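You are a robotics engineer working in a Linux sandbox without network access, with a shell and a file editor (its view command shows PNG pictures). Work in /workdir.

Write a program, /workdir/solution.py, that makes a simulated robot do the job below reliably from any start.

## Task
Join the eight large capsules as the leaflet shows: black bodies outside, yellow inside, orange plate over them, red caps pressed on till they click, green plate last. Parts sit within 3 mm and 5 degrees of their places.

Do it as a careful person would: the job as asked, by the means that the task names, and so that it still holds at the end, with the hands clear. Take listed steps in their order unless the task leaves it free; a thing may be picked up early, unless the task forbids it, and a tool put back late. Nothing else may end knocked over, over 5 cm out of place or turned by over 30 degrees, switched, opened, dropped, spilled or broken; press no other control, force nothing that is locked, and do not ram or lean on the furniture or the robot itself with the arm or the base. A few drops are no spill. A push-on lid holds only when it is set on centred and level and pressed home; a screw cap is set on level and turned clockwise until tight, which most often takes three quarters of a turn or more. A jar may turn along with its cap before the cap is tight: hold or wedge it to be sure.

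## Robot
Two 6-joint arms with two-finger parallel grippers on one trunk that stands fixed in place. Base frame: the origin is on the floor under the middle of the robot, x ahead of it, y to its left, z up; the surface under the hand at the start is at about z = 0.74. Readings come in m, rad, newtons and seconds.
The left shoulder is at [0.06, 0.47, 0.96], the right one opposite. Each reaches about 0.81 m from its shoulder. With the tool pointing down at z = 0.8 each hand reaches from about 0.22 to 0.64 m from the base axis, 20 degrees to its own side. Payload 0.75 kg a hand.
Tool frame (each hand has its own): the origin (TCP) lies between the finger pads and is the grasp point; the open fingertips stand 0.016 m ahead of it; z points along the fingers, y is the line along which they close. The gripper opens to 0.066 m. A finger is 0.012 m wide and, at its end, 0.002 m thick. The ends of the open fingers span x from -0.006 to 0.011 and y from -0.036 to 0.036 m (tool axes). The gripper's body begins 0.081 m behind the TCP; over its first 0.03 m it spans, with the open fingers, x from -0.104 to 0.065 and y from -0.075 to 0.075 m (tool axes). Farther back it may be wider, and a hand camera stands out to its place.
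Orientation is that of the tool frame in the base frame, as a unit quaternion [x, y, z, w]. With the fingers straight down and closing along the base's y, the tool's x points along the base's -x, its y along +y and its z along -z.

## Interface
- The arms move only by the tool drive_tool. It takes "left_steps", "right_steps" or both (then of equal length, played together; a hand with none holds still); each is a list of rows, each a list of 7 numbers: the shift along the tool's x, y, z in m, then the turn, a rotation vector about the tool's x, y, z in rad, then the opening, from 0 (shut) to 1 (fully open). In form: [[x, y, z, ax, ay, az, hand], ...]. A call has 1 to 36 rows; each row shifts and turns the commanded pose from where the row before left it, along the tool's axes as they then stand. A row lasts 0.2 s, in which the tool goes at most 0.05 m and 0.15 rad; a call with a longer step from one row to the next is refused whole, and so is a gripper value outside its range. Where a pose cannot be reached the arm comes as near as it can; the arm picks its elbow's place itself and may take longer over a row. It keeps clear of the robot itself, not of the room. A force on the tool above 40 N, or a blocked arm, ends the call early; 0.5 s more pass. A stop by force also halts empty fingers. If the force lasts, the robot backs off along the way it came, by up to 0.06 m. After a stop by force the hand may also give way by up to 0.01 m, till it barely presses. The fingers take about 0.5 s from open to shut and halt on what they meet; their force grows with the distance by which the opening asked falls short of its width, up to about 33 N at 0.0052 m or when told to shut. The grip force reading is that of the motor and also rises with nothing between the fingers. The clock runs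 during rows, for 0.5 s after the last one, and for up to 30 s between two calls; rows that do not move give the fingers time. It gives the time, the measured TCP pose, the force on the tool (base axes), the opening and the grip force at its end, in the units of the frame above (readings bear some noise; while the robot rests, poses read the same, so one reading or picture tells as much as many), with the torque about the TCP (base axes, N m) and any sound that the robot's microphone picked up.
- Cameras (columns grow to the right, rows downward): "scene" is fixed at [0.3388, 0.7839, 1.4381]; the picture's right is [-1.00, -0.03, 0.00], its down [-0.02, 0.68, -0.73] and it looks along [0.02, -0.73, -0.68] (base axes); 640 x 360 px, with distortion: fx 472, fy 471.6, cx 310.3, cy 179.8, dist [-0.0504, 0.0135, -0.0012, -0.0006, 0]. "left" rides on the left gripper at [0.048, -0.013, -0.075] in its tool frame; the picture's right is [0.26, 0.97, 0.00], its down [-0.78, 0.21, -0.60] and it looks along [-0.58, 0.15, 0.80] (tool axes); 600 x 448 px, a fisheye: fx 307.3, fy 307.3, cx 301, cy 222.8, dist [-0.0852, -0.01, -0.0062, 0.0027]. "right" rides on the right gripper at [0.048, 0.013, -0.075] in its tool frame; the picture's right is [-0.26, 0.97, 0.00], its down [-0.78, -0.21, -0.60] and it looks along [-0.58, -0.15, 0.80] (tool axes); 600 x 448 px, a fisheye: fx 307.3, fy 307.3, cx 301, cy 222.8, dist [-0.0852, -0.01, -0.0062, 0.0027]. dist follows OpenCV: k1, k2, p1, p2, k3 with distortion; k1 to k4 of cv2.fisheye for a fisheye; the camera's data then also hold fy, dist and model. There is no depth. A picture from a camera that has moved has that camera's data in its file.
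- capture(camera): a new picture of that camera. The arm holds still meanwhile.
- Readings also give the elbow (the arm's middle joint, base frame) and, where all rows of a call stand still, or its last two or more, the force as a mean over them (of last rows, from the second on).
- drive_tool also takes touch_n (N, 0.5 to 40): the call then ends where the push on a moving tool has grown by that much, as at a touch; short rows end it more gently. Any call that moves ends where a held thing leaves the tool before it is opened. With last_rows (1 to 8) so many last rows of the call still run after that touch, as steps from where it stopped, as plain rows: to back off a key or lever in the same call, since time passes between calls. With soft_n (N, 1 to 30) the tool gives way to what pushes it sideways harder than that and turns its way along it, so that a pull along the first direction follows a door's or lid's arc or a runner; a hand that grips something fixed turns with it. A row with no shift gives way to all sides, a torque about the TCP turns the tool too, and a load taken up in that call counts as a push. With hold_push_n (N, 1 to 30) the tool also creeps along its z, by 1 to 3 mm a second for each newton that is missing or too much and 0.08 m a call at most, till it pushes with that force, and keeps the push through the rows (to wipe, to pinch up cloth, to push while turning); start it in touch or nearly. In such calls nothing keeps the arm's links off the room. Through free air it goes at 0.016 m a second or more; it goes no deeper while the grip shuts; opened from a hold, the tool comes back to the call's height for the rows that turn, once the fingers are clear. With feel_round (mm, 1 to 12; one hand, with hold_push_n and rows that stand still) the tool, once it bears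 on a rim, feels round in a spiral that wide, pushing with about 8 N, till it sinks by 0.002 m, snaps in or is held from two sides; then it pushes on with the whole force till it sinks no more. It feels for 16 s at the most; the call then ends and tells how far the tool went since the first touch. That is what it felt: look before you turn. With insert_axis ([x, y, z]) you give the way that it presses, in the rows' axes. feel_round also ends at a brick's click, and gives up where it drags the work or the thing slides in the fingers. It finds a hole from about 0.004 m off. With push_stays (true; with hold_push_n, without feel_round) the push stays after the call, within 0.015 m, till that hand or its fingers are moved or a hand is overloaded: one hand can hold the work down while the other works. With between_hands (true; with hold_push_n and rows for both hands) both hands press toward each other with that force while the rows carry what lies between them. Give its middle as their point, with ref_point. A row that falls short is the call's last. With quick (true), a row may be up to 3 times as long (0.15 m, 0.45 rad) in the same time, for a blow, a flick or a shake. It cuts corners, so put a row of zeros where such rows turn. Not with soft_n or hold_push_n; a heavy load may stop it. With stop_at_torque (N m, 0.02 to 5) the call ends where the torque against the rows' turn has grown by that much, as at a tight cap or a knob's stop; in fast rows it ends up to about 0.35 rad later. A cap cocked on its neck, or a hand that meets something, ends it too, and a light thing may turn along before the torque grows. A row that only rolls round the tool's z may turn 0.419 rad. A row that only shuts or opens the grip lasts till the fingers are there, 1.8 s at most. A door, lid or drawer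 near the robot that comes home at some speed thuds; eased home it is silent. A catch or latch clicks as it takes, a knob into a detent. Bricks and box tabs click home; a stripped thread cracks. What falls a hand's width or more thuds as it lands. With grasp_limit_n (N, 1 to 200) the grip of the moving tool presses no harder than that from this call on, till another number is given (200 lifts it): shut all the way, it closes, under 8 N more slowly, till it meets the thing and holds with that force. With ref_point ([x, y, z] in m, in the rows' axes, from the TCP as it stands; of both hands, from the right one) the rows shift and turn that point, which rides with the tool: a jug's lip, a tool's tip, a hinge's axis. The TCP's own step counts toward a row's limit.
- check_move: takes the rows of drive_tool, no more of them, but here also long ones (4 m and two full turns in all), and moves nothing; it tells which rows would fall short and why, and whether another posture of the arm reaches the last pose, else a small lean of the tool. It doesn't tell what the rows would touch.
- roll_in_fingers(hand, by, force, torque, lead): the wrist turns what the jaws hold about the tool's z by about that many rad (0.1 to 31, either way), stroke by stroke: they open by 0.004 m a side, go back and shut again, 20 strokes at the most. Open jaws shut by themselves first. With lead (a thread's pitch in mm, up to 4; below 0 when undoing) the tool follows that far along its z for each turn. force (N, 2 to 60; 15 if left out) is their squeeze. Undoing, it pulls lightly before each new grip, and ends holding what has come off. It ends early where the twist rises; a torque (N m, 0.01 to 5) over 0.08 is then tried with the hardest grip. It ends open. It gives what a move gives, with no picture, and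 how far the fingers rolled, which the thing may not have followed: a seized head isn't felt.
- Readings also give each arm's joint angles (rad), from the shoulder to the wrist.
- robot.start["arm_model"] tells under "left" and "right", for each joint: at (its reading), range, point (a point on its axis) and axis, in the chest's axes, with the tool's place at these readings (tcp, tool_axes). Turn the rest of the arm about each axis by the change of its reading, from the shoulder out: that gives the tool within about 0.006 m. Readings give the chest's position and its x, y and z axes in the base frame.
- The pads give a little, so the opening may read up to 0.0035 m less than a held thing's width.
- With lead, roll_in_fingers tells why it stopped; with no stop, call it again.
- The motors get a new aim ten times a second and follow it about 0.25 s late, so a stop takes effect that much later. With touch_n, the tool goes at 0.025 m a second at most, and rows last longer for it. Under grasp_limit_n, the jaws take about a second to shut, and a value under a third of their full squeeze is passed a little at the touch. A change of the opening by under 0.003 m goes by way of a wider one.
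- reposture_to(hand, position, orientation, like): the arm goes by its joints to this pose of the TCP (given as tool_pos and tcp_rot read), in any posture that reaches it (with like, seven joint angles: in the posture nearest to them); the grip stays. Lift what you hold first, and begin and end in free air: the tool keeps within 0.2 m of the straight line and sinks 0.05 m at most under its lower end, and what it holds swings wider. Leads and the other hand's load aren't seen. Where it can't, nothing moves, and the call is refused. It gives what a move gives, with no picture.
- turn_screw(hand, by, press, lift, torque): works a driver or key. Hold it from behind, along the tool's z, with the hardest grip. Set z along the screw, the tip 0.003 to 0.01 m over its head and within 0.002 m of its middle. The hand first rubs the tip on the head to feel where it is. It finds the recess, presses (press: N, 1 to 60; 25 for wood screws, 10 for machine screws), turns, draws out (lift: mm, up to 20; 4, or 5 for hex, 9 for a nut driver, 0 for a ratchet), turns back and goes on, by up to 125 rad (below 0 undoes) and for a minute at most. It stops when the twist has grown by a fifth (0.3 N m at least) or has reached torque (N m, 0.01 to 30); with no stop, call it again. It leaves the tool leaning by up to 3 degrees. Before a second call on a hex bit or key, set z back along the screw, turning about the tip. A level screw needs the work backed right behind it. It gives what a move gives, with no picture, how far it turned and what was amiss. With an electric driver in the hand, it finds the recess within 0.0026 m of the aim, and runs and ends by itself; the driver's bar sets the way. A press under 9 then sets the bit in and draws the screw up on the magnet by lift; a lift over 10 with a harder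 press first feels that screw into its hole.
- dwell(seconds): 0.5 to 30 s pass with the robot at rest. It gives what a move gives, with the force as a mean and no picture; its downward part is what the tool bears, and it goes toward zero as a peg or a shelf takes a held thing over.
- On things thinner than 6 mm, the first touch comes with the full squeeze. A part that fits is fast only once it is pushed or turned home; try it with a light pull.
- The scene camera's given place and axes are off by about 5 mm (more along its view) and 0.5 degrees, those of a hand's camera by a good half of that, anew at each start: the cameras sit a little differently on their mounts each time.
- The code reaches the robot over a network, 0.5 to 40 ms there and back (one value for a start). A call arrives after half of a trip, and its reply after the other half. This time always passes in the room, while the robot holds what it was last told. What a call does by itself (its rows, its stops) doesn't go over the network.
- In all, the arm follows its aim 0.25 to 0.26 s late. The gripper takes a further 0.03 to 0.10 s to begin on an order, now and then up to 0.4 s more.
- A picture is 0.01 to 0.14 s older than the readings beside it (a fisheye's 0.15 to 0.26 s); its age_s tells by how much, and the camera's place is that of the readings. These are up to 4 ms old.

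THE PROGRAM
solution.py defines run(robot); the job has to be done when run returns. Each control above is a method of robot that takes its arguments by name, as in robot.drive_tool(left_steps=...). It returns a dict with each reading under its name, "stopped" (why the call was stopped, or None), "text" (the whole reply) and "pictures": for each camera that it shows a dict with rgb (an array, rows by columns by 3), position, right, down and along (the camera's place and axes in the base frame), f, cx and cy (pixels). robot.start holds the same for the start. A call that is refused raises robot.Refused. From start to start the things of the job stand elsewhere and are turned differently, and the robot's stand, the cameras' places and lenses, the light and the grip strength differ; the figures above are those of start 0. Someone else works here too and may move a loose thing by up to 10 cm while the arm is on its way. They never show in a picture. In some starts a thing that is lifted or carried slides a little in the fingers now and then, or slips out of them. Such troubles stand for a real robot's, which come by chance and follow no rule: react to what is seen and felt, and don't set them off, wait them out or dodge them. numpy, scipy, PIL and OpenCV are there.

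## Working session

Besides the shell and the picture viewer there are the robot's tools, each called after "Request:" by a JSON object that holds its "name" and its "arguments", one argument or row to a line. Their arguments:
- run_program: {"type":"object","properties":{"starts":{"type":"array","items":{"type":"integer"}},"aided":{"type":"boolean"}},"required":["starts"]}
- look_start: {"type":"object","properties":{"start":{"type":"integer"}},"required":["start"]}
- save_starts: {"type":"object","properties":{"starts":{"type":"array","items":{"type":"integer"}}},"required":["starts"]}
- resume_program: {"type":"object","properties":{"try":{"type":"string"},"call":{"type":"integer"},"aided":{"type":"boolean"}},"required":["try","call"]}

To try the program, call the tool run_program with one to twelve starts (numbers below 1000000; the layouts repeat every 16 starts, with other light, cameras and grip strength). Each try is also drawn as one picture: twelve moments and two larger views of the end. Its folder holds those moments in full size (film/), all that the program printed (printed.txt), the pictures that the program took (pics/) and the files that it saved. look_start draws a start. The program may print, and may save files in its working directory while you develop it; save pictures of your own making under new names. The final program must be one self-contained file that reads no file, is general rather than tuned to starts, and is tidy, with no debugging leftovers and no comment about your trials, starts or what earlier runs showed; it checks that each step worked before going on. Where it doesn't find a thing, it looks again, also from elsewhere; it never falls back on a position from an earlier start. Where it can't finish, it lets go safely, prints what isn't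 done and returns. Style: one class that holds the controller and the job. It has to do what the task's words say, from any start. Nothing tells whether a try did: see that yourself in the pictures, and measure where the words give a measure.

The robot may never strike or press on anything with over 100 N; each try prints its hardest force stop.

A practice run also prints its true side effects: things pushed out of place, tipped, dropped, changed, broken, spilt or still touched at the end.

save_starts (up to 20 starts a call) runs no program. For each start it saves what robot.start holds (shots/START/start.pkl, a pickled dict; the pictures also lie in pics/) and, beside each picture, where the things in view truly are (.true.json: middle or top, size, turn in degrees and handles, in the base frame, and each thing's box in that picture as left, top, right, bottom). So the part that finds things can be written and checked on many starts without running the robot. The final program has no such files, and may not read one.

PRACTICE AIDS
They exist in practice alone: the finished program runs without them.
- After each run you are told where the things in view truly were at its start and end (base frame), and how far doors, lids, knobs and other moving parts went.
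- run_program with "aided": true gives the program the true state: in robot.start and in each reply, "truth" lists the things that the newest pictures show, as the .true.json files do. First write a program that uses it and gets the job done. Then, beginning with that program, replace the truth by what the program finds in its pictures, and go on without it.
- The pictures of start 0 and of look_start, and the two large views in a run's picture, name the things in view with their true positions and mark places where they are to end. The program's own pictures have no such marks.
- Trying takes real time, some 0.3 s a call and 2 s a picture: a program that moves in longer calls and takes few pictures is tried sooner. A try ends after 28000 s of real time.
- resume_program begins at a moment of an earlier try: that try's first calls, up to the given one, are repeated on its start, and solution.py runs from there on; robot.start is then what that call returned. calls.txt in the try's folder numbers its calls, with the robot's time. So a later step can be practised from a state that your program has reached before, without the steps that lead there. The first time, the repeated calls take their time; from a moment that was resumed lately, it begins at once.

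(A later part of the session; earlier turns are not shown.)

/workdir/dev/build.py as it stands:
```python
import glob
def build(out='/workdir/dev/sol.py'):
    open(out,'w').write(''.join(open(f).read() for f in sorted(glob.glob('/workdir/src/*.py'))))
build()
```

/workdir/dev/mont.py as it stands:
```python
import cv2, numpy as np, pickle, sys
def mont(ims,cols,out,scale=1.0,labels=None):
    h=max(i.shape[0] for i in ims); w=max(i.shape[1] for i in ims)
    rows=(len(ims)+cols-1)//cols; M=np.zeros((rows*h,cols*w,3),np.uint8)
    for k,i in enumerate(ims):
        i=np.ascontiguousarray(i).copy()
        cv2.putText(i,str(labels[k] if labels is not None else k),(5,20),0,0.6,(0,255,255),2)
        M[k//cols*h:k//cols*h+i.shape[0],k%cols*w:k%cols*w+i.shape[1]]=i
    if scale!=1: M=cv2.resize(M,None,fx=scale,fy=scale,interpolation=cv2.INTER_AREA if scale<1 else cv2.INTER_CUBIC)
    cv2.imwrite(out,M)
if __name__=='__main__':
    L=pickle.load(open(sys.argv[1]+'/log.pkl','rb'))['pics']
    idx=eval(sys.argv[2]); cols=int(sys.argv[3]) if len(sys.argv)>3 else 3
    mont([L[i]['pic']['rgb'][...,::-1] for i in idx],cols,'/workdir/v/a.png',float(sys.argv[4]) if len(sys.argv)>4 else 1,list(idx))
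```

```bash
cd /workdir; cat src/i_find.py
```

```text
    # ------------------------------------------------------------------------------------------ finding things

    def add_thing(self, kind, frame, doubt, lead=0.0):
        self.things.append(SimpleNamespace(kind=kind, shape=SHAPES[kind], pose=frame, doubt=doubt, lead=lead, tries=0,
                                           seated=False, clicked=False, brought_out=0, judged_at=np.zeros(3)))

    def forget(self, thing):
        self.things = [other for other in self.things if other is not thing]
        self.last_place = thing.pose[:3, 3]

    def loose(self, kind):
        return [thing for thing in self.things if thing.kind == kind and not thing.seated]

    def steps_left(self):
        return [k for k in range(len(STEPS)) if k not in self.seated]

    def needed(self, kind):
        return sum(STEPS[k][0] == kind for k in self.steps_left())

    def missing(self, kind):
        return self.needed(kind) - len(self.loose(kind))

    def observe(self, picture):
        """Brings what is known of the leaflet's place and of the loose things up to date with a picture."""
        self.bare |= in_view(picture, LEAFLET_STRIP) & (lookup(picture.maps["table"], pixels_of(picture, LEAFLET_STRIP)) > 0.5)
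        self.ground = self.surroundings()
        for kind in filter(self.needed, PLATES):
            self.note_plate(picture, kind)
        self.observe_parts(picture)

    def observe_parts(self, picture):
        floor = self.floor.copy()
        for plate in (thing for thing in self.things if thing.kind in PLATES):
            top = np.zeros_like(floor)
            raise_area(top, apply(plate.pose, plate.shape.hull), 1)
            floor[top > 0] = (plate.seated or plate.doubt < 1) * (plate.pose[2, 3] + plate.shape.half)
        for kind in filter(self.needed, PARTS):
            misleading = [thing for thing in self.things if (thing.kind == kind if thing.seated else thing.kind in PLATES and kind != "red")]
            self.note_parts(without(picture, misleading), kind, floor)

    def note_plate(self, picture, kind):
        """Gathers a plate's colour on a grid over the table; its rough pose comes from that unless it is known better."""
        points, evidence = TABLE_GRID.reshape(-1, 3), self.evidence[kind].reshape(-1)
        seen = in_sight(picture, points, self.ground)
        if kind == "green" and self.needed("orange"):
            seen &= (np.abs(points[:, :2]) > STEEL_HALF).any(1)
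        evidence[seen] += 0.6 * (lookup(picture.maps[kind], pixels_of(picture, points[seen])) - 0.3 - evidence[seen])
        fullness, rough = best_box(self.evidence[kind])
        if fullness < 0.1:
            return
        if not self.loose(kind):
            self.add_thing(kind, rough, 2.0)
        plate = self.loose(kind)[0]
        if plate.doubt > 1 or np.linalg.norm((plate.pose - rough)[:2, 3]) > 0.025:
            plate.pose, plate.doubt = rough, 2.0

    def note_parts(self, picture, kind, floor):
        def apart(thing):
            return np.linalg.norm((thing.pose - seen.pose)[:2, 3])

        missed = self.loose(kind)
        for seen in list(sightings(picture, kind, floor, self.ground)):
            known = min((thing for thing in self.things if thing.kind == kind), key=apart, default=None)
            if known and apart(known) < 0.022 and any(known is thing for thing in missed):
                missed = [thing for thing in missed if thing is not known]
                if seen.doubt < 1.3 * known.doubt or apart(known) > 0.016:
                    known.pose, known.doubt, known.lead = seen.pose, seen.doubt, seen.lead
            elif seen.sure and (not known or apart(known) > 0.014):
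                self.add_thing(kind, seen.pose, seen.doubt, seen.lead)
        for thing in missed:
            points = apply(thing.pose, thing.shape.hull * 0.8)
            sight = picture.camera[:3, 3] - thing.pose[:3, 3]
            if (np.linalg.norm(sight) < 0.35 and unit(sight)[2] > 0.8 and in_sight(picture, points, self.ground).all()
                    and lookup(picture.maps[kind], pixels_of(picture, points)).mean() < 0.1):
                self.forget(thing)

    def view(self, arm, target, distance, variety=0.0, slant=0.0, gap=FULL_GAP):
        """Takes an empty hand's camera over a place, and notes what it sees."""
        self.use(arm)
        self.travel(arm, self.vantage(arm, target, distance, variety, slant), gap)
        if arm.measured < 3:
            self.measure_mount(arm, self.take_picture(arm.side))
        picture = self.look(arm)
        self.observe(picture)
        return picture

    def nearest_arm(self, place):
        def span(arm):
            return np.linalg.norm((place - apply(self.base, arm.shoulder))[:2])
        return min(self.arms, key=lambda arm: 0 if arm.side == self.working and span(arm) < 0.66 else span(arm))

    def overview(self, arm, y):
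        """A picture from high above the table, for which the fixture's place need not be known."""
        self.use(arm)
        self.travel(arm, self.vantage(arm, np.array([0.48, y, BOARD]), 0.36), FULL_GAP)
        return self.hand_picture(arm)

    def begin(self):
        """Finds the fixture, with the fixed camera or else with those of the hands, and then the loose things."""
        for arm in self.arms:
            self.park(arm)
        picture = self.take_picture("scene")
        seen = self.place_fixture(picture, 0.008)
        if not seen and not any(self.place_fixture(self.overview(arm, y), 0.04) for arm in self.arms for y in (0, 0.1, -0.1)):
            raise RuntimeError("the fixture is not in sight")
        self.ground = self.surroundings()
        if seen:
            add_colour_maps(picture, board_colour(picture))
            self.observe(picture)
        for arm, place in self.lookouts():
            self.view(arm, place, 0.27, gap=FULL_GAP / (1 + (arm.measured == 1)))
        for kind in filter(self.missing, PLATES):
            self.search_for(kind)

    def lookouts(self):
        """Places all over the table, each with the arm that looks at it."""
        return [(arm, np.array([x, y * np.sign(arm.shoulder[1]), BOARD]))
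                for arm in sorted(self.arms, key=lambda arm: (arm.side != self.working, arm.side == "left")) for x, y in LOOKOUTS]

    def search_for(self, kind):
        """Looks where a thing was last, then over the table and at the plates, till one more thing of a kind is known."""
        count, last = len(self.loose(kind)), np.r_[self.last_place[:2], BOARD]
        for arm, place in [(self.nearest_arm(last), last)] + self.lookouts():
            if len(self.loose(kind)) <= count:
                self.attempt(self.view, arm, place + np.r_[self.random.normal(0, 0.02, 2), 0], self.random.uniform(0.2, 0.28), 0.5)
        for plate in [plate for other in PLATES if kind in PARTS for plate in self.loose(other)]:
            if len(self.loose(kind)) <= count:
                self.attempt(self.inspect, plate)
        self.unfound[kind] = self.missing(kind)

    def fit_plate(self, picture, plate, spreads, *guesses):
        """Fits a plate's pose to its edges in a picture, from the known pose and further guesses; True if enough of them show."""
        bare = without(picture, [thing for thing in self.things if thing is not plate and not thing.seated])
        found, guess = max(((search(bare, inverse(picture.camera) @ guess, rim_outline(plate.shape.edges), np.diag(spreads)), guess)
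                            for guess in (plate.pose, *guesses)), key=lambda pair: pair[0].score)
        if found.score > 20 and found.share > 0.2:
            plate.pose = guess @ twist(found.step)
            return True
        return False

    def tell_rest(self, arm, part, picture):
        """Looks at a part from the side, too, while its picture from above leaves in doubt how it rests."""
        place, side_views = part.pose[:3, 3], []
        level, others = place[2] - rest_height(part.shape, part.pose[:3, :3]), [thing for thing in self.things if thing is not part]
        while part.lead < 0.075 and len(side_views) < 2:
            side_views.append(without(self.view(arm, place, 0.15, 1.0, 0.7), others))
            seen = best_rest(without(picture, others), part.kind, pixels_of(picture, place), level, side_views)
            part.pose, part.lead = seen.pose, seen.lead

    def inspect(self, thing):
        """Looks at a thing closely from above to learn just how it rests; where glare hides it, from a slant."""
        arm = self.nearest_arm(thing.pose[:3, 3])
        for variety, nearness, slant in ((0, 1.0, 0), (0.5, 1.12, 0.3), (0.5, 0.95, 0), (1, 1.2, 0.3)):
            if thing.kind in PARTS:
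                thing.doubt = 9.0
                picture = self.view(arm, thing.pose[:3, 3], nearness * 0.15, variety, slant)
                if thing.doubt < 1:
                    return self.tell_rest(arm, thing, picture)
                if not any(other is thing for other in self.things):
                    if slant:
                        break
                    self.things.append(thing)
                continue
            picture = self.view(arm, thing.pose[:3, 3], nearness * 0.22, variety)
            guesses = [*thing.pose @ PROPPED, *pose(SEATS[thing.kind]) @ ON_PINS]
            if self.fit_plate(picture, thing, [0.008, 0.01, 0.012, 0.12, 0.12, 0.08], *guesses):
                self.fit_plate(picture, thing, [0.002, 0.002, 0.006, 0.05, 0.05, 0.02])
                thing.doubt = 0.5
                return self.observe_parts(picture)
            thing.doubt = 9.0
        self.forget(thing)
        raise RuntimeError(f"the {thing.kind} part is not where it was seen")

    def confirm(self, arm, thing):
        """Checks from near by that a thing is still at its place, and corrects that place."""
        picture = self.look(arm)
        if thing.kind in PLATES:
            there = self.fit_plate(picture, thing, [0.002, 0.002, 0.002, 0.015, 0.015, 0.015])
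        else:
            eye, points = picture.camera[:3, 3], apply(thing.pose, thing.shape.hull * 0.7)
            sight = eye - thing.pose[:3, 3]
            nearer = [other for other in self.things if np.linalg.norm(eye - other.pose[:3, 3]) < np.linalg.norm(sight)]
            shown = in_view(without(picture, nearer), points)
            score, frame = matched(picture, thing.kind, thing.pose, pixels_for(picture, thing.pose[:3, 3], 0.006))
            there = score > 0.4 or shown.mean() < 0.4 or lookup(picture.maps[thing.kind], pixels_of(picture, points[shown])).mean() > 0.6
            if score > 0.4 and unit(sight)[2] > 0.75:
                thing.pose = frame
        if not there:
            thing.doubt = 9.0
            self.observe(picture)
            raise RuntimeError(f"the {thing.kind} part has moved")
```

```bash
cd /workdir; cat src/c_kit.py src/d_room.py src/k_job.py
```

```text
# ---------------------------------------------------------------------------------------------- the kit

TABLE, BOARD, RACK_TOP, PEG_TOP, STEEL_TOP, BASE_TOP, PIN_TOP = 0.74, 0.752, 0.766, 0.759, 0.764, 0.778, 0.814
BUILT_TOP, TABLE_EDGE = 0.805, -0.24
BOARD_MIDDLE, BOARD_HALF = np.array([-0.035, 0.0]), np.array([0.1593, 0.3145])
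PLATE_HALF, STEEL_HALF, RACK_HALF = np.array([0.029, 0.098]), np.array([0.045, 0.11]), np.array([0.015, 0.0762])
HOLES = np.array([(x, y) for x in (0.014, -0.014) for y in (-0.054, -0.018, 0.018, 0.054)])
PINS = np.array([(0, -0.084), (0, 0.084)])
RACKS = np.array([(-0.02, 0.22), (-0.11, 0.22)])
RACK_HOLES = np.array([(x, y + step) for x, y in RACKS for step in (-0.06, -0.02, 0.02, 0.06)])
PEGS = RACK_HOLES * [1, -1]
PLATE_RESTS = np.array([(-0.125, 0.0), (0.09, -0.213)])
RESTS = np.array([(x, y + step) for x, y in PLATE_RESTS for step in (-0.036, 0.036)])
REST_HALF, REST_TOP = np.array([0.024, 0.005]), 0.764
PAD = np.array([0.0036, 0.0, 0.0095])          # the point between the fingertips that holds a thing, tool frame
TIP, TIP_HALF = np.array([0.0036, 0.0, 0.0151]), np.array([0.0045, 0.0, 0.0])
HEADINGS = np.arange(48) * np.pi / 24


def corners(middle, half, heading=0.0):
    signs = np.array([(-1, -1), (1, -1), (1, 1), (-1, 1)])
    return signs * half @ spin(2, heading)[:2, :2].T + np.asarray(middle)[:2]


def ring_edges(centres, height, radius, kind, hole=True, count=12):
    angles = (np.arange(count) + 0.5) * 2 * np.pi / count
    spokes = np.c_[np.cos(angles), np.sin(angles), 0 * angles]
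    return np.vstack([np.c_[spokes * radius + [x, y, height], -spokes if hole else spokes, np.full(count, kind)]
                      for x, y in centres])


def box_edges(centre, height, half, kind, step=0.008):
    rows = []
    for axis in (0, 1):
        across, along, length = np.eye(3)[axis], np.eye(3)[1 - axis], half[1 - axis] - 0.004
        for side in (-1, 1):
            rows += [np.r_[np.r_[centre, height] + side * half[axis] * across + t * along, side * across, kind]
                     for t in np.linspace(-length, length, int(2 * length / step) + 2)]
    return np.array(rows)


def plate_edges(height, kind, hole, pin_hole):
    return np.vstack([box_edges((0, 0), height, PLATE_HALF, kind), ring_edges(HOLES, height, hole, kind),
                      ring_edges(PINS, height, pin_hole, kind, count=8)])


LANDMARKS = np.vstack([box_edges(BOARD_MIDDLE, BOARD, BOARD_HALF, TINT, 0.012),
                       *(box_edges(rack, RACK_TOP, RACK_HALF, WOOD) for rack in RACKS),
                       ring_edges(RACK_HOLES, RACK_TOP, 0.0074, WALL), ring_edges(PEGS, PEG_TOP, 0.0061, WOOD, False),
                       box_edges((0, 0), STEEL_TOP, STEEL_HALF, SHADE), box_edges((0, 0), BASE_TOP, PLATE_HALF, GREEN),
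                       ring_edges(HOLES, BASE_TOP, 0.0076, GREEN, count=16)])


def way_to_hold(turns, holds, costs, width, gap):
    """A thing's poses in the hand when the pads, turned like that, are at these points of it, and the fingers' gaps."""
    return SimpleNamespace(grips=inverse(pose(holds - turns @ PAD, turns)).reshape(-1, 4, 4), costs=np.repeat(costs, len(turns)),
                           width=width, gap=gap, release=min(width + 0.007, FULL_GAP))


def solid(profile, hold, rests, mouth=None):
    """A part that is round about its z and held at that height.

    The profile lists height over its middle and radius, in mm. The rests list the tilts at which it stays put, first
    upright and then on its side, each with the head start that it gets when they are told apart.
    """
    profile = np.array(profile) / 1e3
    radius, rings = profile[:, 1].max(), [ring_edges([(0, 0)], *ring, 0, False, 24) for ring in profile]
    normals = [ring[:, 3:6] * rise - UP * flare for ring, (rise, flare) in zip(rings, unit(np.gradient(profile, axis=0)))]
    normals[0], normals[-1] = normals[0] * 0 - UP, normals[-1] * 0 + UP
    turns, shallow = hand_turn(0, np.arange(72) * np.pi / 36), np.array([0, 0.002])[:, None, None]
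    across = way_to_hold(turns, hold * UP - shallow * turns[:, :, 2], [0, 0.3], 2 * radius, 2 * radius + 0.02)
    return SimpleNamespace(hull=np.vstack(rings)[:, :3], normals=np.vstack(normals), half=profile[-1, 0], radius=radius,
                           rests=rests, mouth=mouth, tips=-profile[-1:, :1] * UP, spins=spin(2, HEADINGS), ways=[across])


def plate(half, kind, hole):
    """A plate of that half thickness; it is held across or, far from the robot, between a hole and its end."""
    def pad_heights(turns, depth):
        return half - depth - (np.array([(-0.0048, 0, 0.0056), (0.0049, 0, 0.0056)]) @ turns[:, 2].T).min(0)

    turns, along = hand_turn(np.pi / 2, np.arange(-12, 13) * np.pi / 36), np.arange(-4, 5) * 0.012
    holds = along[:, None, None] * np.eye(3)[1] + pad_heights(turns, min(2 * half, half + 0.004))[:, None] * UP
    across = way_to_hold(turns, holds, 300 * along ** 2, 2 * PLATE_HALF[0], FULL_GAP)
    turns, ends = hand_turn(0, np.arange(-6, 7) * np.pi / 36), corners((0, 0), np.array([HOLES[0, 0], 0.079]))
    holds = np.c_[ends, np.zeros(4)][:, None] + pad_heights(turns, 0.006)[:, None] * UP
    by_end = way_to_hold(turns, holds, [3] * 4, 0.038, 0.046)
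    rim = box_edges((0, 0), 0, PLATE_HALF, 0)[:, :3]
    return SimpleNamespace(hull=np.vstack([rim + half * UP, rim - half * UP]), half=half, spins=spin(2, np.array([0, np.pi])),
                           edges=plate_edges(half, kind, hole, 0.00445), tips=np.c_[PINS, [-half] * 2], ways=[across, by_end])


BODY = solid([(-17, 1.8), (-16.2, 3.8), (-14.5, 5.7), (-12.3, 6.7), (-10, 7), (16.9, 7), (16.95, 7), (17, 7)],
             0.009, [(0, 0.35), (np.pi / 2, 0)])
CAP = solid([(-10.2, 8.4), (-10.1, 8.4), (2.5, 8.4), (4.5, 8.1), (6.5, 7.2), (8.2, 5.7), (9.5, 3.6), (10.2, 1)],
            0.001, [(0, 0.03), (2.04, 0), (np.pi / 2, 0), (2.67, 0), (np.pi, 0.04)],
            ring_edges([(0, 0)], -0.0102, 0.0078, 0)[:, :3])
PARTS = {"yellow": BODY, "black": BODY, "red": CAP}
PLATES = {"orange": plate(0.003, ORANGE, 0.00785), "green": plate(0.0065, GREEN, 0.0087)}
SHAPES = {**PARTS, **PLATES}

SEATS = {"orange": 0.781 * UP, "green": 0.7905 * UP}
# The leaflet's steps: what goes where, and from how far above its seat it is guided.
STEPS = [*(("yellow", np.r_[HOLES[k], 0.781], 0.014) for k in (1, 2, 5, 6)),
         *(("black", np.r_[HOLES[k], 0.781], 0.014) for k in (0, 3, 4, 7)),
         ("orange", SEATS["orange"], 0.036),
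         *(("red", np.r_[hole, 0.7945], 0.014) for hole in HOLES),
         ("green", SEATS["green"], 0.030)]
# How a plate may sit on its pins, from its seat: home, or stuck askew either way.
ON_PINS = [pose(), pose(0.011 * UP, spin(0, -0.1)), pose(0.011 * UP, spin(0, 0.1))]
# How else a plate may lie, from flat on the table: propped up along a side or at an end, or on top of the fixture.
PROPPED = [*(pose(0.02 * abs(roll) * UP, spin(1, roll)) for roll in (-0.7, -0.35, 0.35, 0.7)),
           *(pose(0.02 * UP, spin(0, tilt)) for tilt in (-0.25, 0.25)), pose(0.045 * UP)]
COVERED = {"orange": ("yellow", "black"), "green": ("red",)}


# ---------------------------------------------------------------------------------------------- room for the hand

MAP_CORNER, MAP_CELL, MAP_SHAPE = np.array([-0.6, -0.9]), 0.002, (550, 900)
TALLEST = BOARD + 2 * BODY.half                 # no loose part stands higher
HOVER = 0.05
# Points on the strip of the table behind the board; the leaflet stands somewhere on it.
LEAFLET_STRIP = lattice((0.21, 0.235, 0.26), np.arange(-0.27, 0.271, 0.005), TABLE)


def finger_slices(gap):
    """Points round the finger on the tool's +y side, for each of several cuts from its tip to its root."""
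    sections = np.array([[15.5, -1.5, 8.8, 0, 2.6], [-15, -12.5, 15, 2, 15.5], [-40, -22, 22, 4, 30], [-55, -30, 30, 4, 44]])
    slices = []
    for z in (15.5, 12, 8, 4, 0, -5, -10, -15, -22, -30, -38, -46, -55, -68):
        back, front, inner, outer = (np.interp(-z, -sections[:, 0], column) for column in sections[:, 1:].T)
        slices.append(np.array([(x, y + gap * 500, z) for x in np.linspace(back, front, 3 if z > -12 else 5)
                                for y in np.linspace(inner, outer, 2 if z > -12 else 3)]) / 1e3)
    return slices


def hand_points(gap):
    """Points on the fingers, and round the gripper's body with some margin, in the tool frame."""
    finger = np.vstack(finger_slices(gap))
    body = [(x, y, -74) for x in np.linspace(-42, 42, 7) for y in np.linspace(-82, 82, 13)]
    cameras = [(-55, -76), (-68, -78), (-81, -81), (-95, -84), (-110, -88), (-114, -105), (-114, -125),
               (40, -57), (52, -59), (63, -64), (70, -73), (76, -84), (76, -100)]
    body += [(x, y, z) for x, z in cameras for y in np.linspace(-38, 38, 7)]
    return np.vstack([finger, finger * [1, -1, 1], np.array(body) / 1e3])


def cells(points):
    return np.clip((points[..., :2] - MAP_CORNER) / MAP_CELL, 0, np.subtract(MAP_SHAPE, 1)).astype(int)


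def height_at(heights, points):
    at = cells(np.asarray(points))
    return heights[at[..., 0], at[..., 1]]


def raise_area(heights, points, top):
    """Raises a height map to top within the convex hull of the points."""
    mask = np.zeros(MAP_SHAPE, np.uint8)
    at = (np.asarray(points)[:, 1::-1] - MAP_CORNER[::-1]) / MAP_CELL - 0.5
    cv2.fillConvexPoly(mask, cv2.convexHull(np.rint(at * 16).astype(np.int32)), 1, shift=4)
    np.maximum(heights, top, out=heights, where=mask > 0)


def raise_disc(heights, centre, radius, top):
    raise_area(heights, ring_edges([centre[:2]], 0, radius, 0), top)


def widened(heights, margin):
    size = 2 * round(margin / MAP_CELL) + 1
    return cv2.dilate(heights, cv2.getStructuringElement(cv2.MORPH_ELLIPSE, (size, size)))


def clearance(heights, tools, points):
    """How far the lowest of the points stays above the height map, for each tool pose."""
    placed = apply(tools, points)
    return (placed[..., 2] - height_at(heights, placed)).min(-1)


def fixture_heights():
    heights = np.full(MAP_SHAPE, TABLE, np.float32)
    boxes = [(BOARD_MIDDLE, BOARD_HALF, BOARD), ((0, 0), STEEL_HALF, STEEL_TOP), ((0, 0), PLATE_HALF, BASE_TOP),
             *((rack, RACK_HALF, RACK_TOP) for rack in RACKS), *((rest, REST_HALF, REST_TOP) for rest in RESTS)]
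    for middle, half, top in boxes:
        raise_area(heights, corners(middle, half - MAP_CELL / 2), top)
    for centres, radius, top in ((PEGS, 0.0055, PEG_TOP), (PINS, 0.0035, PIN_TOP)):
        for centre in centres:
            raise_disc(heights, centre, radius, top)
    return heights


def floor_levels():
    """The levels on which a loose part may rest; 0 where none can be."""
    levels = np.zeros(MAP_SHAPE, np.float32)
    for middle, half, top in (((0.02, 0), (0.27, 0.58), TABLE), (BOARD_MIDDLE, BOARD_HALF + 0.002, BOARD),
                              ((0, 0), STEEL_HALF, STEEL_TOP), ((0, 0), PLATE_HALF, BASE_TOP),
                              *((rack, RACK_HALF, RACK_TOP) for rack in RACKS)):
        raise_area(levels, corners(middle, half), top)
    return levels


def spread_out(points, spacing, count):
    """The first few of the points that keep a spacing from each other."""
    chosen = []
    while len(points) and len(chosen) < count:
        chosen.append(points[0])
        points = points[np.linalg.norm(points - points[0], axis=1) > spacing]
    return chosen



    # ------------------------------------------------------------------------------------------ the steps

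    def is_seated(self, picture, thing, seat):
        """Whether a picture shows a thing at its seat; if it shows near by, that place is noted."""
        if thing.kind in PLATES:
            seen = self.fit_plate(picture, thing, [0.001, 0.001, 0.006, 0.04, 0.04, 0.01], *pose(seat) @ ON_PINS)
            ends = apply(thing.pose, thing.shape.tips + thing.shape.half * UP) - seat
            there = np.abs(ends[:, 2]).max() < 0.0025 and np.linalg.norm(ends.mean(0)) < 0.003
        else:
            score, frame = matched(picture, thing.kind, pose(seat), pixels_for(picture, seat, 0.006))
            seen, there = score > 0.4, np.linalg.norm(frame[:3, 3] - seat) < (0.003 if thing.shape is BODY else 0.005)
            thing.pose = pose(seat) if there else frame
        thing.doubt = 0.9 if seen else 9.0
        return seen and there

    def unseated(self, steps, picture=None):
        """Those of these steps whose thing shows at its seat neither in the picture nor in further views."""
        for variety in (0, 0, 1, 1, 1)[picture is None:]:
            if steps:
                middle = np.mean([STEPS[k][1] for k in steps], 0)
                picture = picture or self.view(self.nearest_arm(middle), middle, 0.18, variety)
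                steps, picture = [k for k in steps if not self.is_seated(picture, self.seated[k], STEPS[k][1])], None
        return steps

    def check_seats(self, steps, picture=None):
        """Looks at what these steps have seated; a step whose thing is not there is to do again."""
        for k in self.unseated(steps, picture):
            self.seated.pop(k).seated = False
        if any(k not in self.seated for k in steps):
            raise RuntimeError("a part is not in its seat")

    def next_thing(self, kind, seat):
        """The loose thing to take for a seat; one that has gone missing is searched for first."""
        if self.missing(kind) > self.unfound[kind] or min((thing.tries for thing in self.loose(kind)), default=3) == 3:
            self.search_for(kind)
        if not self.loose(kind):
            raise RuntimeError(f"no loose {kind} part is in sight")
        return min(self.loose(kind), key=lambda thing: (not stands_at(thing, seat), thing.tries + np.linalg.norm(thing.pose[:3, 3] - seat)))

    def do_step(self, index):
        """Brings one thing to its seat, by as many moves as that takes."""
        kind, seat, depth = STEPS[index]
        if kind in PLATES and not self.loose(kind):
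            self.search_for(kind)
        if kind in PLATES and all(abs(plate.pose[0, 3]) > 0.06 or abs(plate.pose[1, 3]) > 0.17 for plate in self.loose(kind)):
            self.check_seats([k for k in self.seated if STEPS[k][0] in COVERED[kind]])
        self.make_room()
        thing = self.next_thing(kind, seat)
        thing.tries += 1
        for _ in range(6):
            if not (stands_at(thing, seat) and thing.doubt < 1):
                self.inspect(thing)
            height = thing.pose[2, 3] - seat[2]
            if stands_at(thing, seat) and {"red": thing.clicked, "orange": height < 0.004, "green": height < SLIDE}.get(kind, True):
                return self.finish_step(index, thing)
            move = self.route(thing, seat, depth)
            if move is None and kind in PARTS and thing.tries > 1:
                return self.fetch(thing)
            if move is None:
                raise RuntimeError(f"there is no way to take the {kind} part")
            self.pick(thing, move)
            self.put(move.arm, move)
            if move.final:
                return self.finish_step(index, thing, self.look(move.arm))
        raise RuntimeError(f"the {kind} part gets no nearer to its seat")

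    def finish_step(self, index, thing, picture=None):
        """Makes sure that a thing is in its seat; one that leans or has stuck there is mended."""
        seat = STEPS[index][1]
        mend = {"yellow": self.straighten, "black": self.straighten, "red": self.press_down, "green": self.loosen}.get(thing.kind)
        self.seated[index], thing.seated = thing, True
        for mends_left in range(3, -1, -1):
            if not self.unseated([index], picture) and (thing.clicked or thing.shape is not CAP):
                return
            picture = None
            if not (mend and mends_left and thing.doubt < 1 and stands_at(thing, seat) and self.attempt(mend, thing, seat)):
                break
        self.seated.pop(index).seated = False
        raise RuntimeError(f"the {thing.kind} part is not in its seat")

    def make_room(self):
        """Moves the parts that would get hemmed in to stations, and has them taken first of their kind."""
        for thing in [thing for kind in PARTS for thing in self.loose(kind) if thing.brought_out < 3 and self.needed("red") > 1]:
            seats = [step[1:] for step in STEPS if step[0] == thing.kind]
            known, thing.judged_at = np.linalg.norm(thing.pose[:3, 3] - thing.judged_at) < 0.006, thing.pose[:3, 3]
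            if not (known or any(stands_at(thing, seat) for seat, _ in seats)) and self.gets_hemmed_in(thing):
                thing.tries = -1
                self.inspect(thing)
                move = self.route(thing, *seats[0], straight=False)
                thing.brought_out, thing.judged_at = thing.brought_out + 1, thing.pose[:3, 3] * (move is None)
                if move:
                    self.pick(thing, move)
                    self.put(move.arm, move)

    def attempt(self, action, *arguments):
        """Whether an action worked."""
        try:
            action(*arguments)
        except (RuntimeError, ValueError, self.robot.Refused) as trouble:
            print("setback:", trouble)
            return False
        return True

    def run(self):
        if any(self.attempt(self.begin) for _ in range(3)):
            for _ in range(len(STEPS) + SPARE_ATTEMPTS):
                if self.steps_left() and not self.attempt(self.do_step, self.steps_left()[0]):
                    self.recover()
        for arm in self.arms:
            self.attempt(self.park, arm)
        left = [f"step {k + 1} ({STEPS[k][0]})" for k in self.steps_left()]
        print("not done: " + ", ".join(left) if left else "done")


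def run(robot):
    CapsuleJob(robot).run()
```

```bash
cd /workdir; cat src/j_handle.py; cat dev/e46.py; cat dev/lk.py
```

```text
    # ------------------------------------------------------------------------------------------ handling

    def close_gently(self, arm, width):
        """Shuts the fingers on something of that width; a hard first touch would make it jump."""
        self.grip(arm, width + 0.004)
        self.grip(arm, 0, 6, grasp_limit_n=5)
        self.grip(arm, 0, 3, grasp_limit_n=200)

    def come_down(self, arm, thing, tool):
        """Lowers the hand to a thing; over a plate, which leaves the fingers little room, it first takes aim."""
        if thing.kind in PLATES:
            over = shifted(tool, (0.008 + 2 * thing.shape.half) * UP)
            self.line(arm, over)
            self.settle(arm, over, PAD[None], 0.001)
        self.line(arm, tool)

    def pick(self, thing, move):
        arm, way = move.arm, move.way
        thing.pose = move.start
        self.use(arm)
        self.travel(arm, self.above(arm, thing.pose @ inverse(move.grip)), way.gap)
        self.confirm(arm, thing)
        self.come_down(arm, thing, thing.pose @ inverse(move.grip))
        self.confirm(arm, thing)
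        self.settle(arm, thing.pose @ inverse(move.grip), PAD[None], 0.001)
        self.close_gently(arm, way.width)
        self.forget(thing)
        if abs(self.reply[arm.side + "_finger_gap"] - way.width + 0.001) > 0.004:
            raise RuntimeError(f"the fingers did not take the {thing.kind} part properly")
        self.evidence.get(thing.kind, np.zeros(0)).fill(0)
        arm.held, arm.way, arm.in_hand = thing, way, inverse(self.tool(arm)) @ thing.pose
        arm.in_hand[1, 3] = move.grip[1, 3]
        self.rise(arm)

    def check_grip(self, arm):
        """Makes sure that the fingers are as far apart as the held thing is wide."""
        thing, gap = arm.held, self.reply[arm.side + "_finger_gap"]
        if gap < arm.way.width - 0.005:
            arm.held, self.last_place = None, self.tool(arm)[:3, 3]
            raise RuntimeError(f"the {thing.kind} part is not in the {arm.side} hand")

    def measure_hold(self, arm):
        """Measures anew how the held thing sits between the fingers."""
        self.check_grip(arm)
        picture = self.look(arm)
        thing = self.carried(arm)[0]
        if thing.kind in PLATES:
            self.fit_plate(picture, thing, [0.001, 0.003, 0.003, 0.05, 0.02, 0.02])
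        else:
            thing.pose = fit_held(picture, thing.kind, thing.pose)
        arm.in_hand = inverse(self.tool(arm)) @ thing.pose

    def line_up(self, arm, rim, within):
        """Holds the thing a little over a rim, on the arc along which the shoulder alone will take it down."""
        def over_rim():
            return self.tool(arm, self.swung(arm, self.reachable(arm, rim @ inverse(arm.in_hand)), 0.006))

        self.measure_hold(arm)
        self.line(arm, over_rim())
        self.measure_hold(arm)
        self.settle(arm, over_rim(), apply(arm.in_hand, arm.held.shape.tips), within, jacobian(arm.shoulder, arm.joints)[:3, 1])

    def lower(self, arm, place, depth, is_home):
        """Lowers the held thing to its place, and a cap a little beyond; gives the height that is left.

        It passes the rim by the shoulder alone, which cannot stray sideways. Where it sticks inside, it is pressed on.
        """
        def to_go():
            self.check_grip(arm)
            return place[:3, 3] - self.carried(arm)[0].pose[:3, 3]

        shape, free = arm.held.shape, True
        presses, lowest = list(PRESSES[:5 if shape is BODY else 3]), -0.005 * (shape is CAP and depth > 0)
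        aim = left = -to_go()[2]
        while not is_home(left):
            if free and aim > lowest:
                aim = max(aim - (0.004 if aim > 0.002 else 0.0025), lowest)
                if left > depth - 0.003 > 0:
                    self.follow(arm, [self.swung(arm, arm.joints, aim - left)], learn=0, ease=False)
                else:
                    self.line(arm, shifted(place, aim * UP) @ inverse(arm.in_hand), stride=0.004, learn=0, ease=False)
                left = -to_go()[2]
                free = left - aim < (0.005 if shape is BODY and left < depth - 0.004 else 0.007) and self.upward_force(arm) < 7
            elif left < depth - 0.004 and presses and self.upward_force(arm) < 20 and not is_home(left, 0.0045):
                self.bear_down(arm, presses.pop(0), to_go())
                free = left + to_go()[2] > 0.0015
                aim = left = -to_go()[2]
            else:
                break
        return left

    def insert(self, arm, place, depth):
        """Tries to bring the held thing home, easing off where it binds; True if it may be let go.

        A cap on a body is home when it clicks. What is well on but not home can still be mended afterwards.
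        The green plate is left to slide down its pins, for in the hand it cannot centre itself on the caps.
        """
        def is_home(left, within=0.002):
            return self.clicks > clicks if shape is CAP and depth else left < max(within, slide)

        clicks, shape, slide = self.clicks, arm.held.shape, SLIDE * (arm.held.kind == "green" and depth > 0)
        self.line_up(arm, shifted(place, (depth - 0.001) * UP), 0.0005 if depth else 0.002)
        for tries_left in (2, 1, 0):
            left = self.lower(arm, place, depth, is_home)
            if is_home(left, 0.0055) or not tries_left and left < depth / 2:
                return True
            self.line(arm, shifted(self.tool(arm), (0.004 if left < depth - 0.004 else 0.007) * UP))
            if self.clicks > clicks or left >= depth - 0.004:
                return self.clicks > clicks
        self.line(arm, shifted(place, (depth + 0.005) * UP) @ inverse(arm.in_hand))
        return False

    def put(self, arm, move):
        """Sets the held thing down at the best of the move's places and lets go."""
        self.measure_hold(arm)
        thing = arm.held
        tools, margins = move.places @ inverse(arm.in_hand), self.margins()
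        costs = move.extras + np.minimum(*(self.pose_costs(arm, shifted(tools, lift * UP), margins, arm.way.release) + 500 * lift
                                           for lift in (0, 0.003)))
        if not np.isfinite(costs.min()):
            raise RuntimeError(f"the {thing.kind} part sits badly in the hand")
        place, clicks = move.places[costs.argmin()], self.clicks
        self.travel(arm, self.above(arm, place @ inverse(arm.in_hand)))
        if not any(self.insert(arm, shifted(place, np.r_[nudge, 0]), move.depth) for nudge in NUDGES):
            raise RuntimeError(f"the {thing.kind} part does not go into its place")
        self.let_go(arm, place)
        thing.clicked = self.clicks > clicks

    def reach_for(self, tools, extras, thing, gap):
        """Brings an empty hand down to the best of these tool poses at a thing; gives the arm and the pose."""
        margins = self.margins(thing)
        costs = np.array([self.pose_costs(arm, tools, margins, gap) + extras + 0.5 * (arm.side != self.working) for arm in self.arms])
        if not np.isfinite(costs.min()):
            raise RuntimeError(f"no hand gets at the {thing.kind} part")
        arm, tool = self.arms[costs.min(1).argmin()], tools[costs.min(0).argmin()]
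        self.use(arm)
        self.travel(arm, self.above(arm, tool), gap)
        self.look(arm)
        self.come_down(arm, thing, tool)
        self.look(arm)
        self.settle(arm, tool, TIP[None], 0.001)
        return arm, tool

    def press_down(self, cap, seat):
        """Presses on a cap with shut fingertips till it clicks."""
        turns, clicks = hand_turn(HEADINGS[:, None], np.linspace(-0.7, -0.1, 7)).reshape(-1, 3, 3), self.clicks
        arm, tool = self.reach_for(pose(apply(cap.pose, CAP.half * UP) + 0.007 * UP - turns @ (TIP - TIP_HALF), turns), 0, cap, 0)
        for depth in (0.004, 0.007, 0.009, 0.011):
            if self.clicks == clicks and self.upward_force(arm) < 7:
                self.line(arm, shifted(tool, -depth * UP), learn=0, ease=False)
        for force in PRESSES[:3]:
            if self.clicks == clicks and self.upward_force(arm) < 20:
                self.bear_down(arm, force, tool[:3, 3] - self.tool(arm)[:3, 3])
        self.rise(arm)
        cap.clicked |= self.clicks > clicks

    def loosen(self, plate, seat):
        """Lifts the lower end of a plate that has stuck askew on its pins till it is level, and lets it slide again."""
        way = plate.shape.ways[0]
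        tools = (plate.pose @ pose(turn=plate.shape.spins)[:, None] @ inverse(way.grips)).reshape(-1, 4, 4)
        along = (apply(tools, PAD) - plate.pose[:3, 3]) @ plate.pose[:3, 1] * np.sign(plate.pose[2, 1])
        arm, _ = self.reach_for(tools, 100 * (along - along.min()), plate, way.gap)
        self.close_gently(arm, way.width)
        tool = pose(seat + (SLIDE - 0.003) * UP, spin(2, np.pi * (plate.pose[0, 0] < 0))) @ inverse(plate.pose) @ self.tool(arm)
        self.line(arm, tool, stride=0.004)
        self.settle(arm, tool, PAD[None], 0.003)
        self.open_hand(arm, way.release)
        self.rise(arm)

    def straighten(self, body, seat):
        """Squeezes a body that leans in its hole along its lean, so that it stands up."""
        turns = hand_turn(HEADINGS[:, None], np.linspace(-0.7, 0.3, 11)).reshape(-1, 3, 3)
        askew = 1 - np.abs(turns[:, :2, 1] @ unit(body.pose[:2, 3] - seat[:2]))
        arm, _ = self.reach_for(pose(seat + 0.011 * UP - turns @ PAD, turns), 10 * askew + self.random.random(len(turns)), body,
                                BODY.ways[0].gap)
        self.close_gently(arm, 2 * BODY.radius)
        self.open_hand(arm, BODY.ways[0].release)
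        self.rise(arm)

    def fetch(self, part):
        """Takes a part that cannot be gripped squarely lightly and at an angle, and sets it down at an easier place."""
        turns, way = hand_turn(HEADINGS[:, None], np.linspace(-1, 1, 49)).reshape(-1, 3, 3), part.shape.ways[0]
        lifts = np.array([[0.002], [0.0035], [0.005]])
        tools = pose(part.pose[:3, 3] + lifts[:, None] * UP - turns @ PAD, turns).reshape(-1, 4, 4)
        costs = 10 * np.abs(turns[:, :, 1] @ part.pose[:3, 2]) + 300 * lifts + self.random.random(len(turns))
        arm, _ = self.reach_for(tools, costs.ravel(), part, way.gap + 0.006)
        self.grip(arm, 0, 14, grasp_limit_n=6)
        self.forget(part)
        arm.held, arm.way, arm.in_hand = part, way, inverse(self.tool(arm)) @ part.pose
        self.rise(arm)
        self.check_grip(arm)
        self.set_down(arm)

    def open_hand(self, arm, gap):
        """Takes the strain off the arm, and opens the fingers to at least that gap."""
        self.drive(arm, [arm.joints])
        self.grip(arm, max(gap, self.reply[arm.side + "_finger_gap"] + 0.007), 3, grasp_limit_n=200)

    def let_go(self, arm, place):
        thing = arm.held
        self.open_hand(arm, arm.way.release)
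        arm.held, thing.pose, thing.doubt = None, place, 0.9
        self.things.append(thing)
        self.rise(arm)

    def set_aside(self, arm):
        """Puts what the hand holds down at a station."""
        stations = self.stations(arm.held)
        if not stations:
            raise RuntimeError(f"there is no free place for the {arm.held.kind} part")
        places = np.vstack([pose(spot, arm.held.shape.spins) for spot, _ in stations])
        self.put(arm, SimpleNamespace(places=places, extras=0.0, depth=stations[0][1], final=False))

    def set_down(self, arm):
        """Lets go of the held thing just as it is, low over a free spot that is roomy and easy to reach."""
        heights, here = self.heights(), self.carried(arm)[0].pose
        spots = np.array([np.r_[here[:2, 3], BOARD], *(spot for spot, _ in self.free_spots(arm.held))])
        tools = pose(spots, spin(2, HEADINGS)[:, None] @ here[:3, :3]) @ inverse(arm.in_hand)
        lifts = 0.002 - clearance(widened(heights, 0.002), tools, self.carried_points(arm))
        tools, cramped = shifted(tools, lifts[..., None] * UP), height_at(widened(heights, 0.045), spots) - spots[:, 2]
        joints = self.joints_for(arm, tools)
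        costs = 50 * lifts + 20 * cramped + 10 * np.maximum(0.1 - joint_room(joints), 0) + 0.2 * np.abs(joints[..., 2] - 1.5)
        costs[:, 0] += 2
        tool = tools.reshape(-1, 4, 4)[np.nanargmin(costs)]
        self.travel(arm, self.above(arm, tool))
        self.line(arm, tool)
        self.let_go(arm, self.carried(arm)[0].pose)

    def recover(self):
        """Empties the working hand and takes it up into free air."""
        for arm in (arm for arm in self.arms if arm.side == self.working):
            if arm.held:
                self.attempt(self.check_grip, arm)
            if not arm.held and arm.opening == 0:
                self.attempt(self.open_hand, arm, 0)
            any(self.attempt(self.rise, arm) for _ in range(2))
            for way_out in (self.set_aside, self.set_down, lambda arm: self.let_go(arm, self.carried(arm)[0].pose)):
                if arm.held and not self.attempt(way_out, arm):
                    self.attempt(self.rise, arm)
from lk import *
from multiprocessing import Pool
def one(d):
    out=[]; st=sorted(glob.glob(d+'/state_*.pkl'),key=lambda f:int(f.split('state_')[-1].split('_')[0])); step=None
    for line in open(d+'/dev.log'):
        w=line.split()
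        if len(w)>3 and w[2]=='STEP': step,at=w[4],int(w[0])
        if len(w)>3 and w[2]=='inspect' and step in PLATES:
            c=int(w[0]); job=CapsuleJob.__new__(CapsuleJob); job.__dict__.update(U(open([f for f in st if int(f.split('state_')[-1].split('_')[0])<=c][-1],'rb')).load())
            p,l=load(d,c); tr=[t for t in l['truth'] if KIND.get(t['name'])==step]
            if not tr: continue
            q=np.array(tr[0]['centre'])-l['O']; job.things=l['things']; th=[t for t in job.things if t.kind==step]
            if not th or np.linalg.norm((th[0].pose[:3,3]-q)[:2])>0.04: continue
            th=th[0]; rough=pose(np.r_[np.round(q[:2]/.004)*.004+.003,.765],spin(2,np.round((tr[0]['yaw']+90)/5)*np.pi/36)); r=[]
            for guesses in ([],[*rough @ PROPPED, *pose(SEATS[step]) @ ON_PINS]):
                th.pose=rough; ok=job.fit_plate(p,th,[0.008, 0.01, 0.012, 0.12, 0.12, 0.08], *guesses); ok and job.fit_plate(p,th,[0.002, 0.002, 0.006, 0.05, 0.05, 0.02])
                r.append((ok,round(np.linalg.norm(th.pose[:3,3]-q)*1e3,1),round(np.degrees(tilt_of(th.pose))-tr[0]['tilt'])))
            out.append((d[-11:],c,step,tr[0]['tilt'],r))
    return out
with Pool(2) as P_: R=sum(P_.map(one,sorted(glob.glob('/workdir/runs/03[356]*'))),[])
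print(len(R))
for r in R:
    if any(not ok or e>4 or abs(t)>3 for ok,e,t in r[-1]): print(r[:4],[(bool(a),float(b),c) for a,b,c in r[-1]])
"""lk.py RUN call,call,... [cols scale crop] : overlays of believed things on looks"""
import build,sys
from wrap import *
from mont import mont
def load(run,call,white=None):
    d=glob.glob('/workdir/runs/%s*'%run)[0] if '/' not in run else run
    l=U(open(f'{d}/looks/{call}.pkl','rb')).load(); raw=dict(l['raw']); raw['rgb']=cv2.imdecode(raw['rgb'],1)
    p=prepare(raw); p.camera=l['camera']; p.rgb=raw['rgb']; slices=finger_slices(l['gap'])
    p.free&=~covered(p.free.shape,[silhouette(p,l['tool'],np.vstack(pair)*[1,side,1]) for pair in zip(slices,slices[1:]) for side in (1,-1)],2)
    add_colour_maps(p,[l['white'] if white is None else white[l['side']]])
    if l['held']: l['held'].pose=l['tool']@l['in_hand']
    return p,l
def calls(d): return sorted(int(os.path.basename(f)[:-4]) for f in glob.glob(d+'/looks/*.pkl'))
def whites(d):
    W={'left':[],'right':[]}
    for c in calls(d)[:14]:
        p,l=load(d,c); W[l['side']]+=board_colour(p)
    return {k:np.median(v,0) for k,v in W.items()}
def draw(p,l,scale=1,extra=(),over=True):
    im=cv2.resize(p.rgb,None,fx=scale,fy=scale,interpolation=cv2.INTER_CUBIC)
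    def poly(px,c): cv2.polylines(im,[np.rint(((px+.5)*scale-.5)*16).astype(np.int32)],True,c,1,cv2.LINE_AA,4)
    if over:
        for t in l['things']+([l['held']] if l['held'] else [])+list(extra):
            if unit(apply(inverse(p.camera),t.pose[:3,3]))[2]<0.4: continue
            if t.kind in PLATES:
                for q in pixels_of(p,apply(t.pose,t.shape.edges[:,:3])): cv2.circle(im,tuple(np.rint((q+.5)*scale-.5).astype(int).tolist()),1,(0,255,255),-1)
            else: poly(silhouette(p,t.pose,t.shape.hull),(0,255,255))
    return im
if __name__=='__main__':
    cv2.imwrite('/workdir/v/a.png',np.zeros((8,8),np.uint8))
    a=sys.argv; cols=int(a[3]) if len(a)>3 else 2; sc=float(a[4]) if len(a)>4 else 1; crop=eval(a[5]) if len(a)>5 else None; ims=[]
    for c in a[2].split(','):
        p,l=load(a[1],c.strip('n')); im=draw(p,l,sc,over='n' not in c)
        if crop: x0,y0,x1,y1=(int(v*sc) for v in crop); im=im[y0:y1,x0:x1].copy()
        cv2.putText(im,c,(4,14),0,0.5,(255,0,255),1); ims.append(im)
    while len(ims)%cols: ims.append(ims[0]*0)
    cv2.imwrite('/workdir/v/a.png',np.vstack([np.hstack(ims[i:i+cols]) for i in range(0,len(ims),cols)])[...,::-1])
```

```bash
cd /workdir/dev; python lk.py 038_start124 811,819,869 2 1.0; sed -n '/STEP 17/,$p' ../runs/038_start124/dev.log | head -60; tail -40 ../runs/038_start124/dev.log | cut -c1-200
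```

```text
 805  1351 STEP 17 green
 807  1354   is_seated False sc 0.00 true-est(29.0,0.0,0.5) tilt 0/0
 811  1360   inspect (116.7,-38.8,787.6) lead 0.00 true-est(-14.7,1.8,-29.6) tilt 0/71
 811  1360   no route
 811  1360 SETBACK do_step there is no way to take the green part
 812  1362 STEP 17 green
 814  1364   is_seated False sc 0.00 true-est(29.0,0.0,0.5) tilt 0/0
 819  1378   inspect (120.2,-37.6,790.0) lead 0.00 true-est(-18.2,0.6,-32.0) tilt 0/80
 819  1378   no route
 819  1378 SETBACK do_step there is no way to take the green part
 820  1380 STEP 17 green
 824  1386   inspect (119.9,-38.9,788.7) lead 0.00 true-est(-17.9,1.9,-30.7) tilt 0/79
 824  1386   no route
 824  1386 SETBACK do_step there is no way to take the green part
 825  1388 STEP 17 green
 827  1390   is_seated False sc 0.09 true-est(1.0,0.0,0.5) tilt 0/0
 830  1400 SEARCH green
 858  1469    look sc 6 sh 0.07 step (-0.1,0.1,0.1)
 866  1485   found ['(119.9,-38.9,788.7)']
 869  1497   inspect (119.8,-38.8,787.1) lead 0.00 true-est(-17.8,1.8,-29.1) tilt 0/78
 869  1497   no route
 869  1497 SETBACK do_step there is no way to take the green part
 870  1499 STEP 17 green
 872  1502   is_seated False sc 0.10 true-est(1.0,0.0,0.5) tilt 0/0
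 876  1508   inspect (119.9,-37.4,787.2) lead 0.00 true-est(-17.9,0.4,-29.2) tilt 0/78
 876  1508   no route
 876  1508 SETBACK do_step there is no way to take the green part
 877  1510 STEP 17 green
 879  1513   is_seated False sc 0.10 true-est(1.0,0.0,0.5) tilt 0/0
 883  1518   inspect (120.1,-37.6,787.3) lead 0.00 true-est(-18.1,0.6,-29.3) tilt 0/79
 883  1518   no route
 883  1518 SETBACK do_step there is no way to take the green part
 884  1520 STEP 17 green
 886  1523   is_seated False sc 0.23 true-est(1.0,0.0,0.5) tilt 0/0
 890  1536   inspect (120.6,-36.6,780.9) lead 0.00 true-est(-18.6,-0.4,-22.9) tilt 0/74
 890  1536   no route
 890  1536 SETBACK do_step there is no way to take the green part
 891  1538 STEP 17 green
 893  1541   is_seated False sc 0.00 true-est(29.0,0.0,0.5) tilt 0/0
 897  1547   inspect (120.5,-36.3,779.3) lead 0.00 true-est(-18.5,-0.7,-21.3) tilt 0/74
 897  1547   no route
 897  1547 SETBACK do_step there is no way to take the green part
 898  1549 STEP 17 green
 900  1552   is_seated False sc 0.00 true-est(29.0,0.0,0.5) tilt 0/0
 904  1564   inspect (120.6,-36.8,778.0) lead 0.00 true-est(-18.6,-0.2,-20.0) tilt 0/75
 904  1564   no route
 904  1564 SETBACK do_step there is no way to take the green part
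 819  1378   inspect (120.2,-37.6,790.0) lead 0.00 true-est(-18.2,0.6,-32.0) tilt 0/80
 819  1378   no route
 819  1378 SETBACK do_step there is no way to take the green part
 820  1380 STEP 17 green
 824  1386   inspect (119.9,-38.9,788.7) lead 0.00 true-est(-17.9,1.9,-30.7) tilt 0/79
 824  1386   no route
 824  1386 SETBACK do_step there is no way to take the green part
 825  1388 STEP 17 green
 827  1390   is_seated False sc 0.09 true-est(1.0,0.0,0.5) tilt 0/0
 830  1400 SEARCH green
 858  1469    look sc 6 sh 0.07 step (-0.1,0.1,0.1)
 866  1485   found ['(119.9,-38.9,788.7)']
 869  1497   inspect (119.8,-38.8,787.1) lead 0.00 true-est(-17.8,1.8,-29.1) tilt 0/78
 869  1497   no route
 869  1497 SETBACK do_step there is no way to take the green part
 870  1499 STEP 17 green
 872  1502   is_seated False sc 0.10 true-est(1.0,0.0,0.5) tilt 0/0
 876  1508   inspect (119.9,-37.4,787.2) lead 0.00 true-est(-17.9,0.4,-29.2) tilt 0/78
 876  1508   no route
 876  1508 SETBACK do_step there is no way to take the green part
 877  1510 STEP 17 green
 879  1513   is_seated False sc 0.10 true-est(1.0,0.0,0.5) tilt 0/0
 883  1518   inspect (120.1,-37.6,787.3) lead 0.00 true-est(-18.1,0.6,-29.3) tilt 0/79
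 883  1518   no route
 883  1518 SETBACK do_step there is no way to take the green part
 884  1520 STEP 17 green
 886  1523   is_seated False sc 0.23 true-est(1.0,0.0,0.5) tilt 0/0
 890  1536   inspect (120.6,-36.6,780.9) lead 0.00 true-est(-18.6,-0.4,-22.9) tilt 0/74
 890  1536   no route
 890  1536 SETBACK do_step there is no way to take the green part
 891  1538 STEP 17 green
 893  1541   is_seated False sc 0.00 true-est(29.0,0.0,0.5) tilt 0/0
 897  1547   inspect (120.5,-36.3,779.3) lead 0.00 true-est(-18.5,-0.7,-21.3) tilt 0/74
 897  1547   no route
 897  1547 SETBACK do_step there is no way to take the green part
 898  1549 STEP 17 green
 900  1552   is_seated False sc 0.00 true-est(29.0,0.0,0.5) tilt 0/0
 904  1564   inspect (120.6,-36.8,778.0) lead 0.00 true-est(-18.6,-0.2,-20.0) tilt 0/75
 904  1564   no route
 904  1564 SETBACK do_step there is no way to take the green part
```

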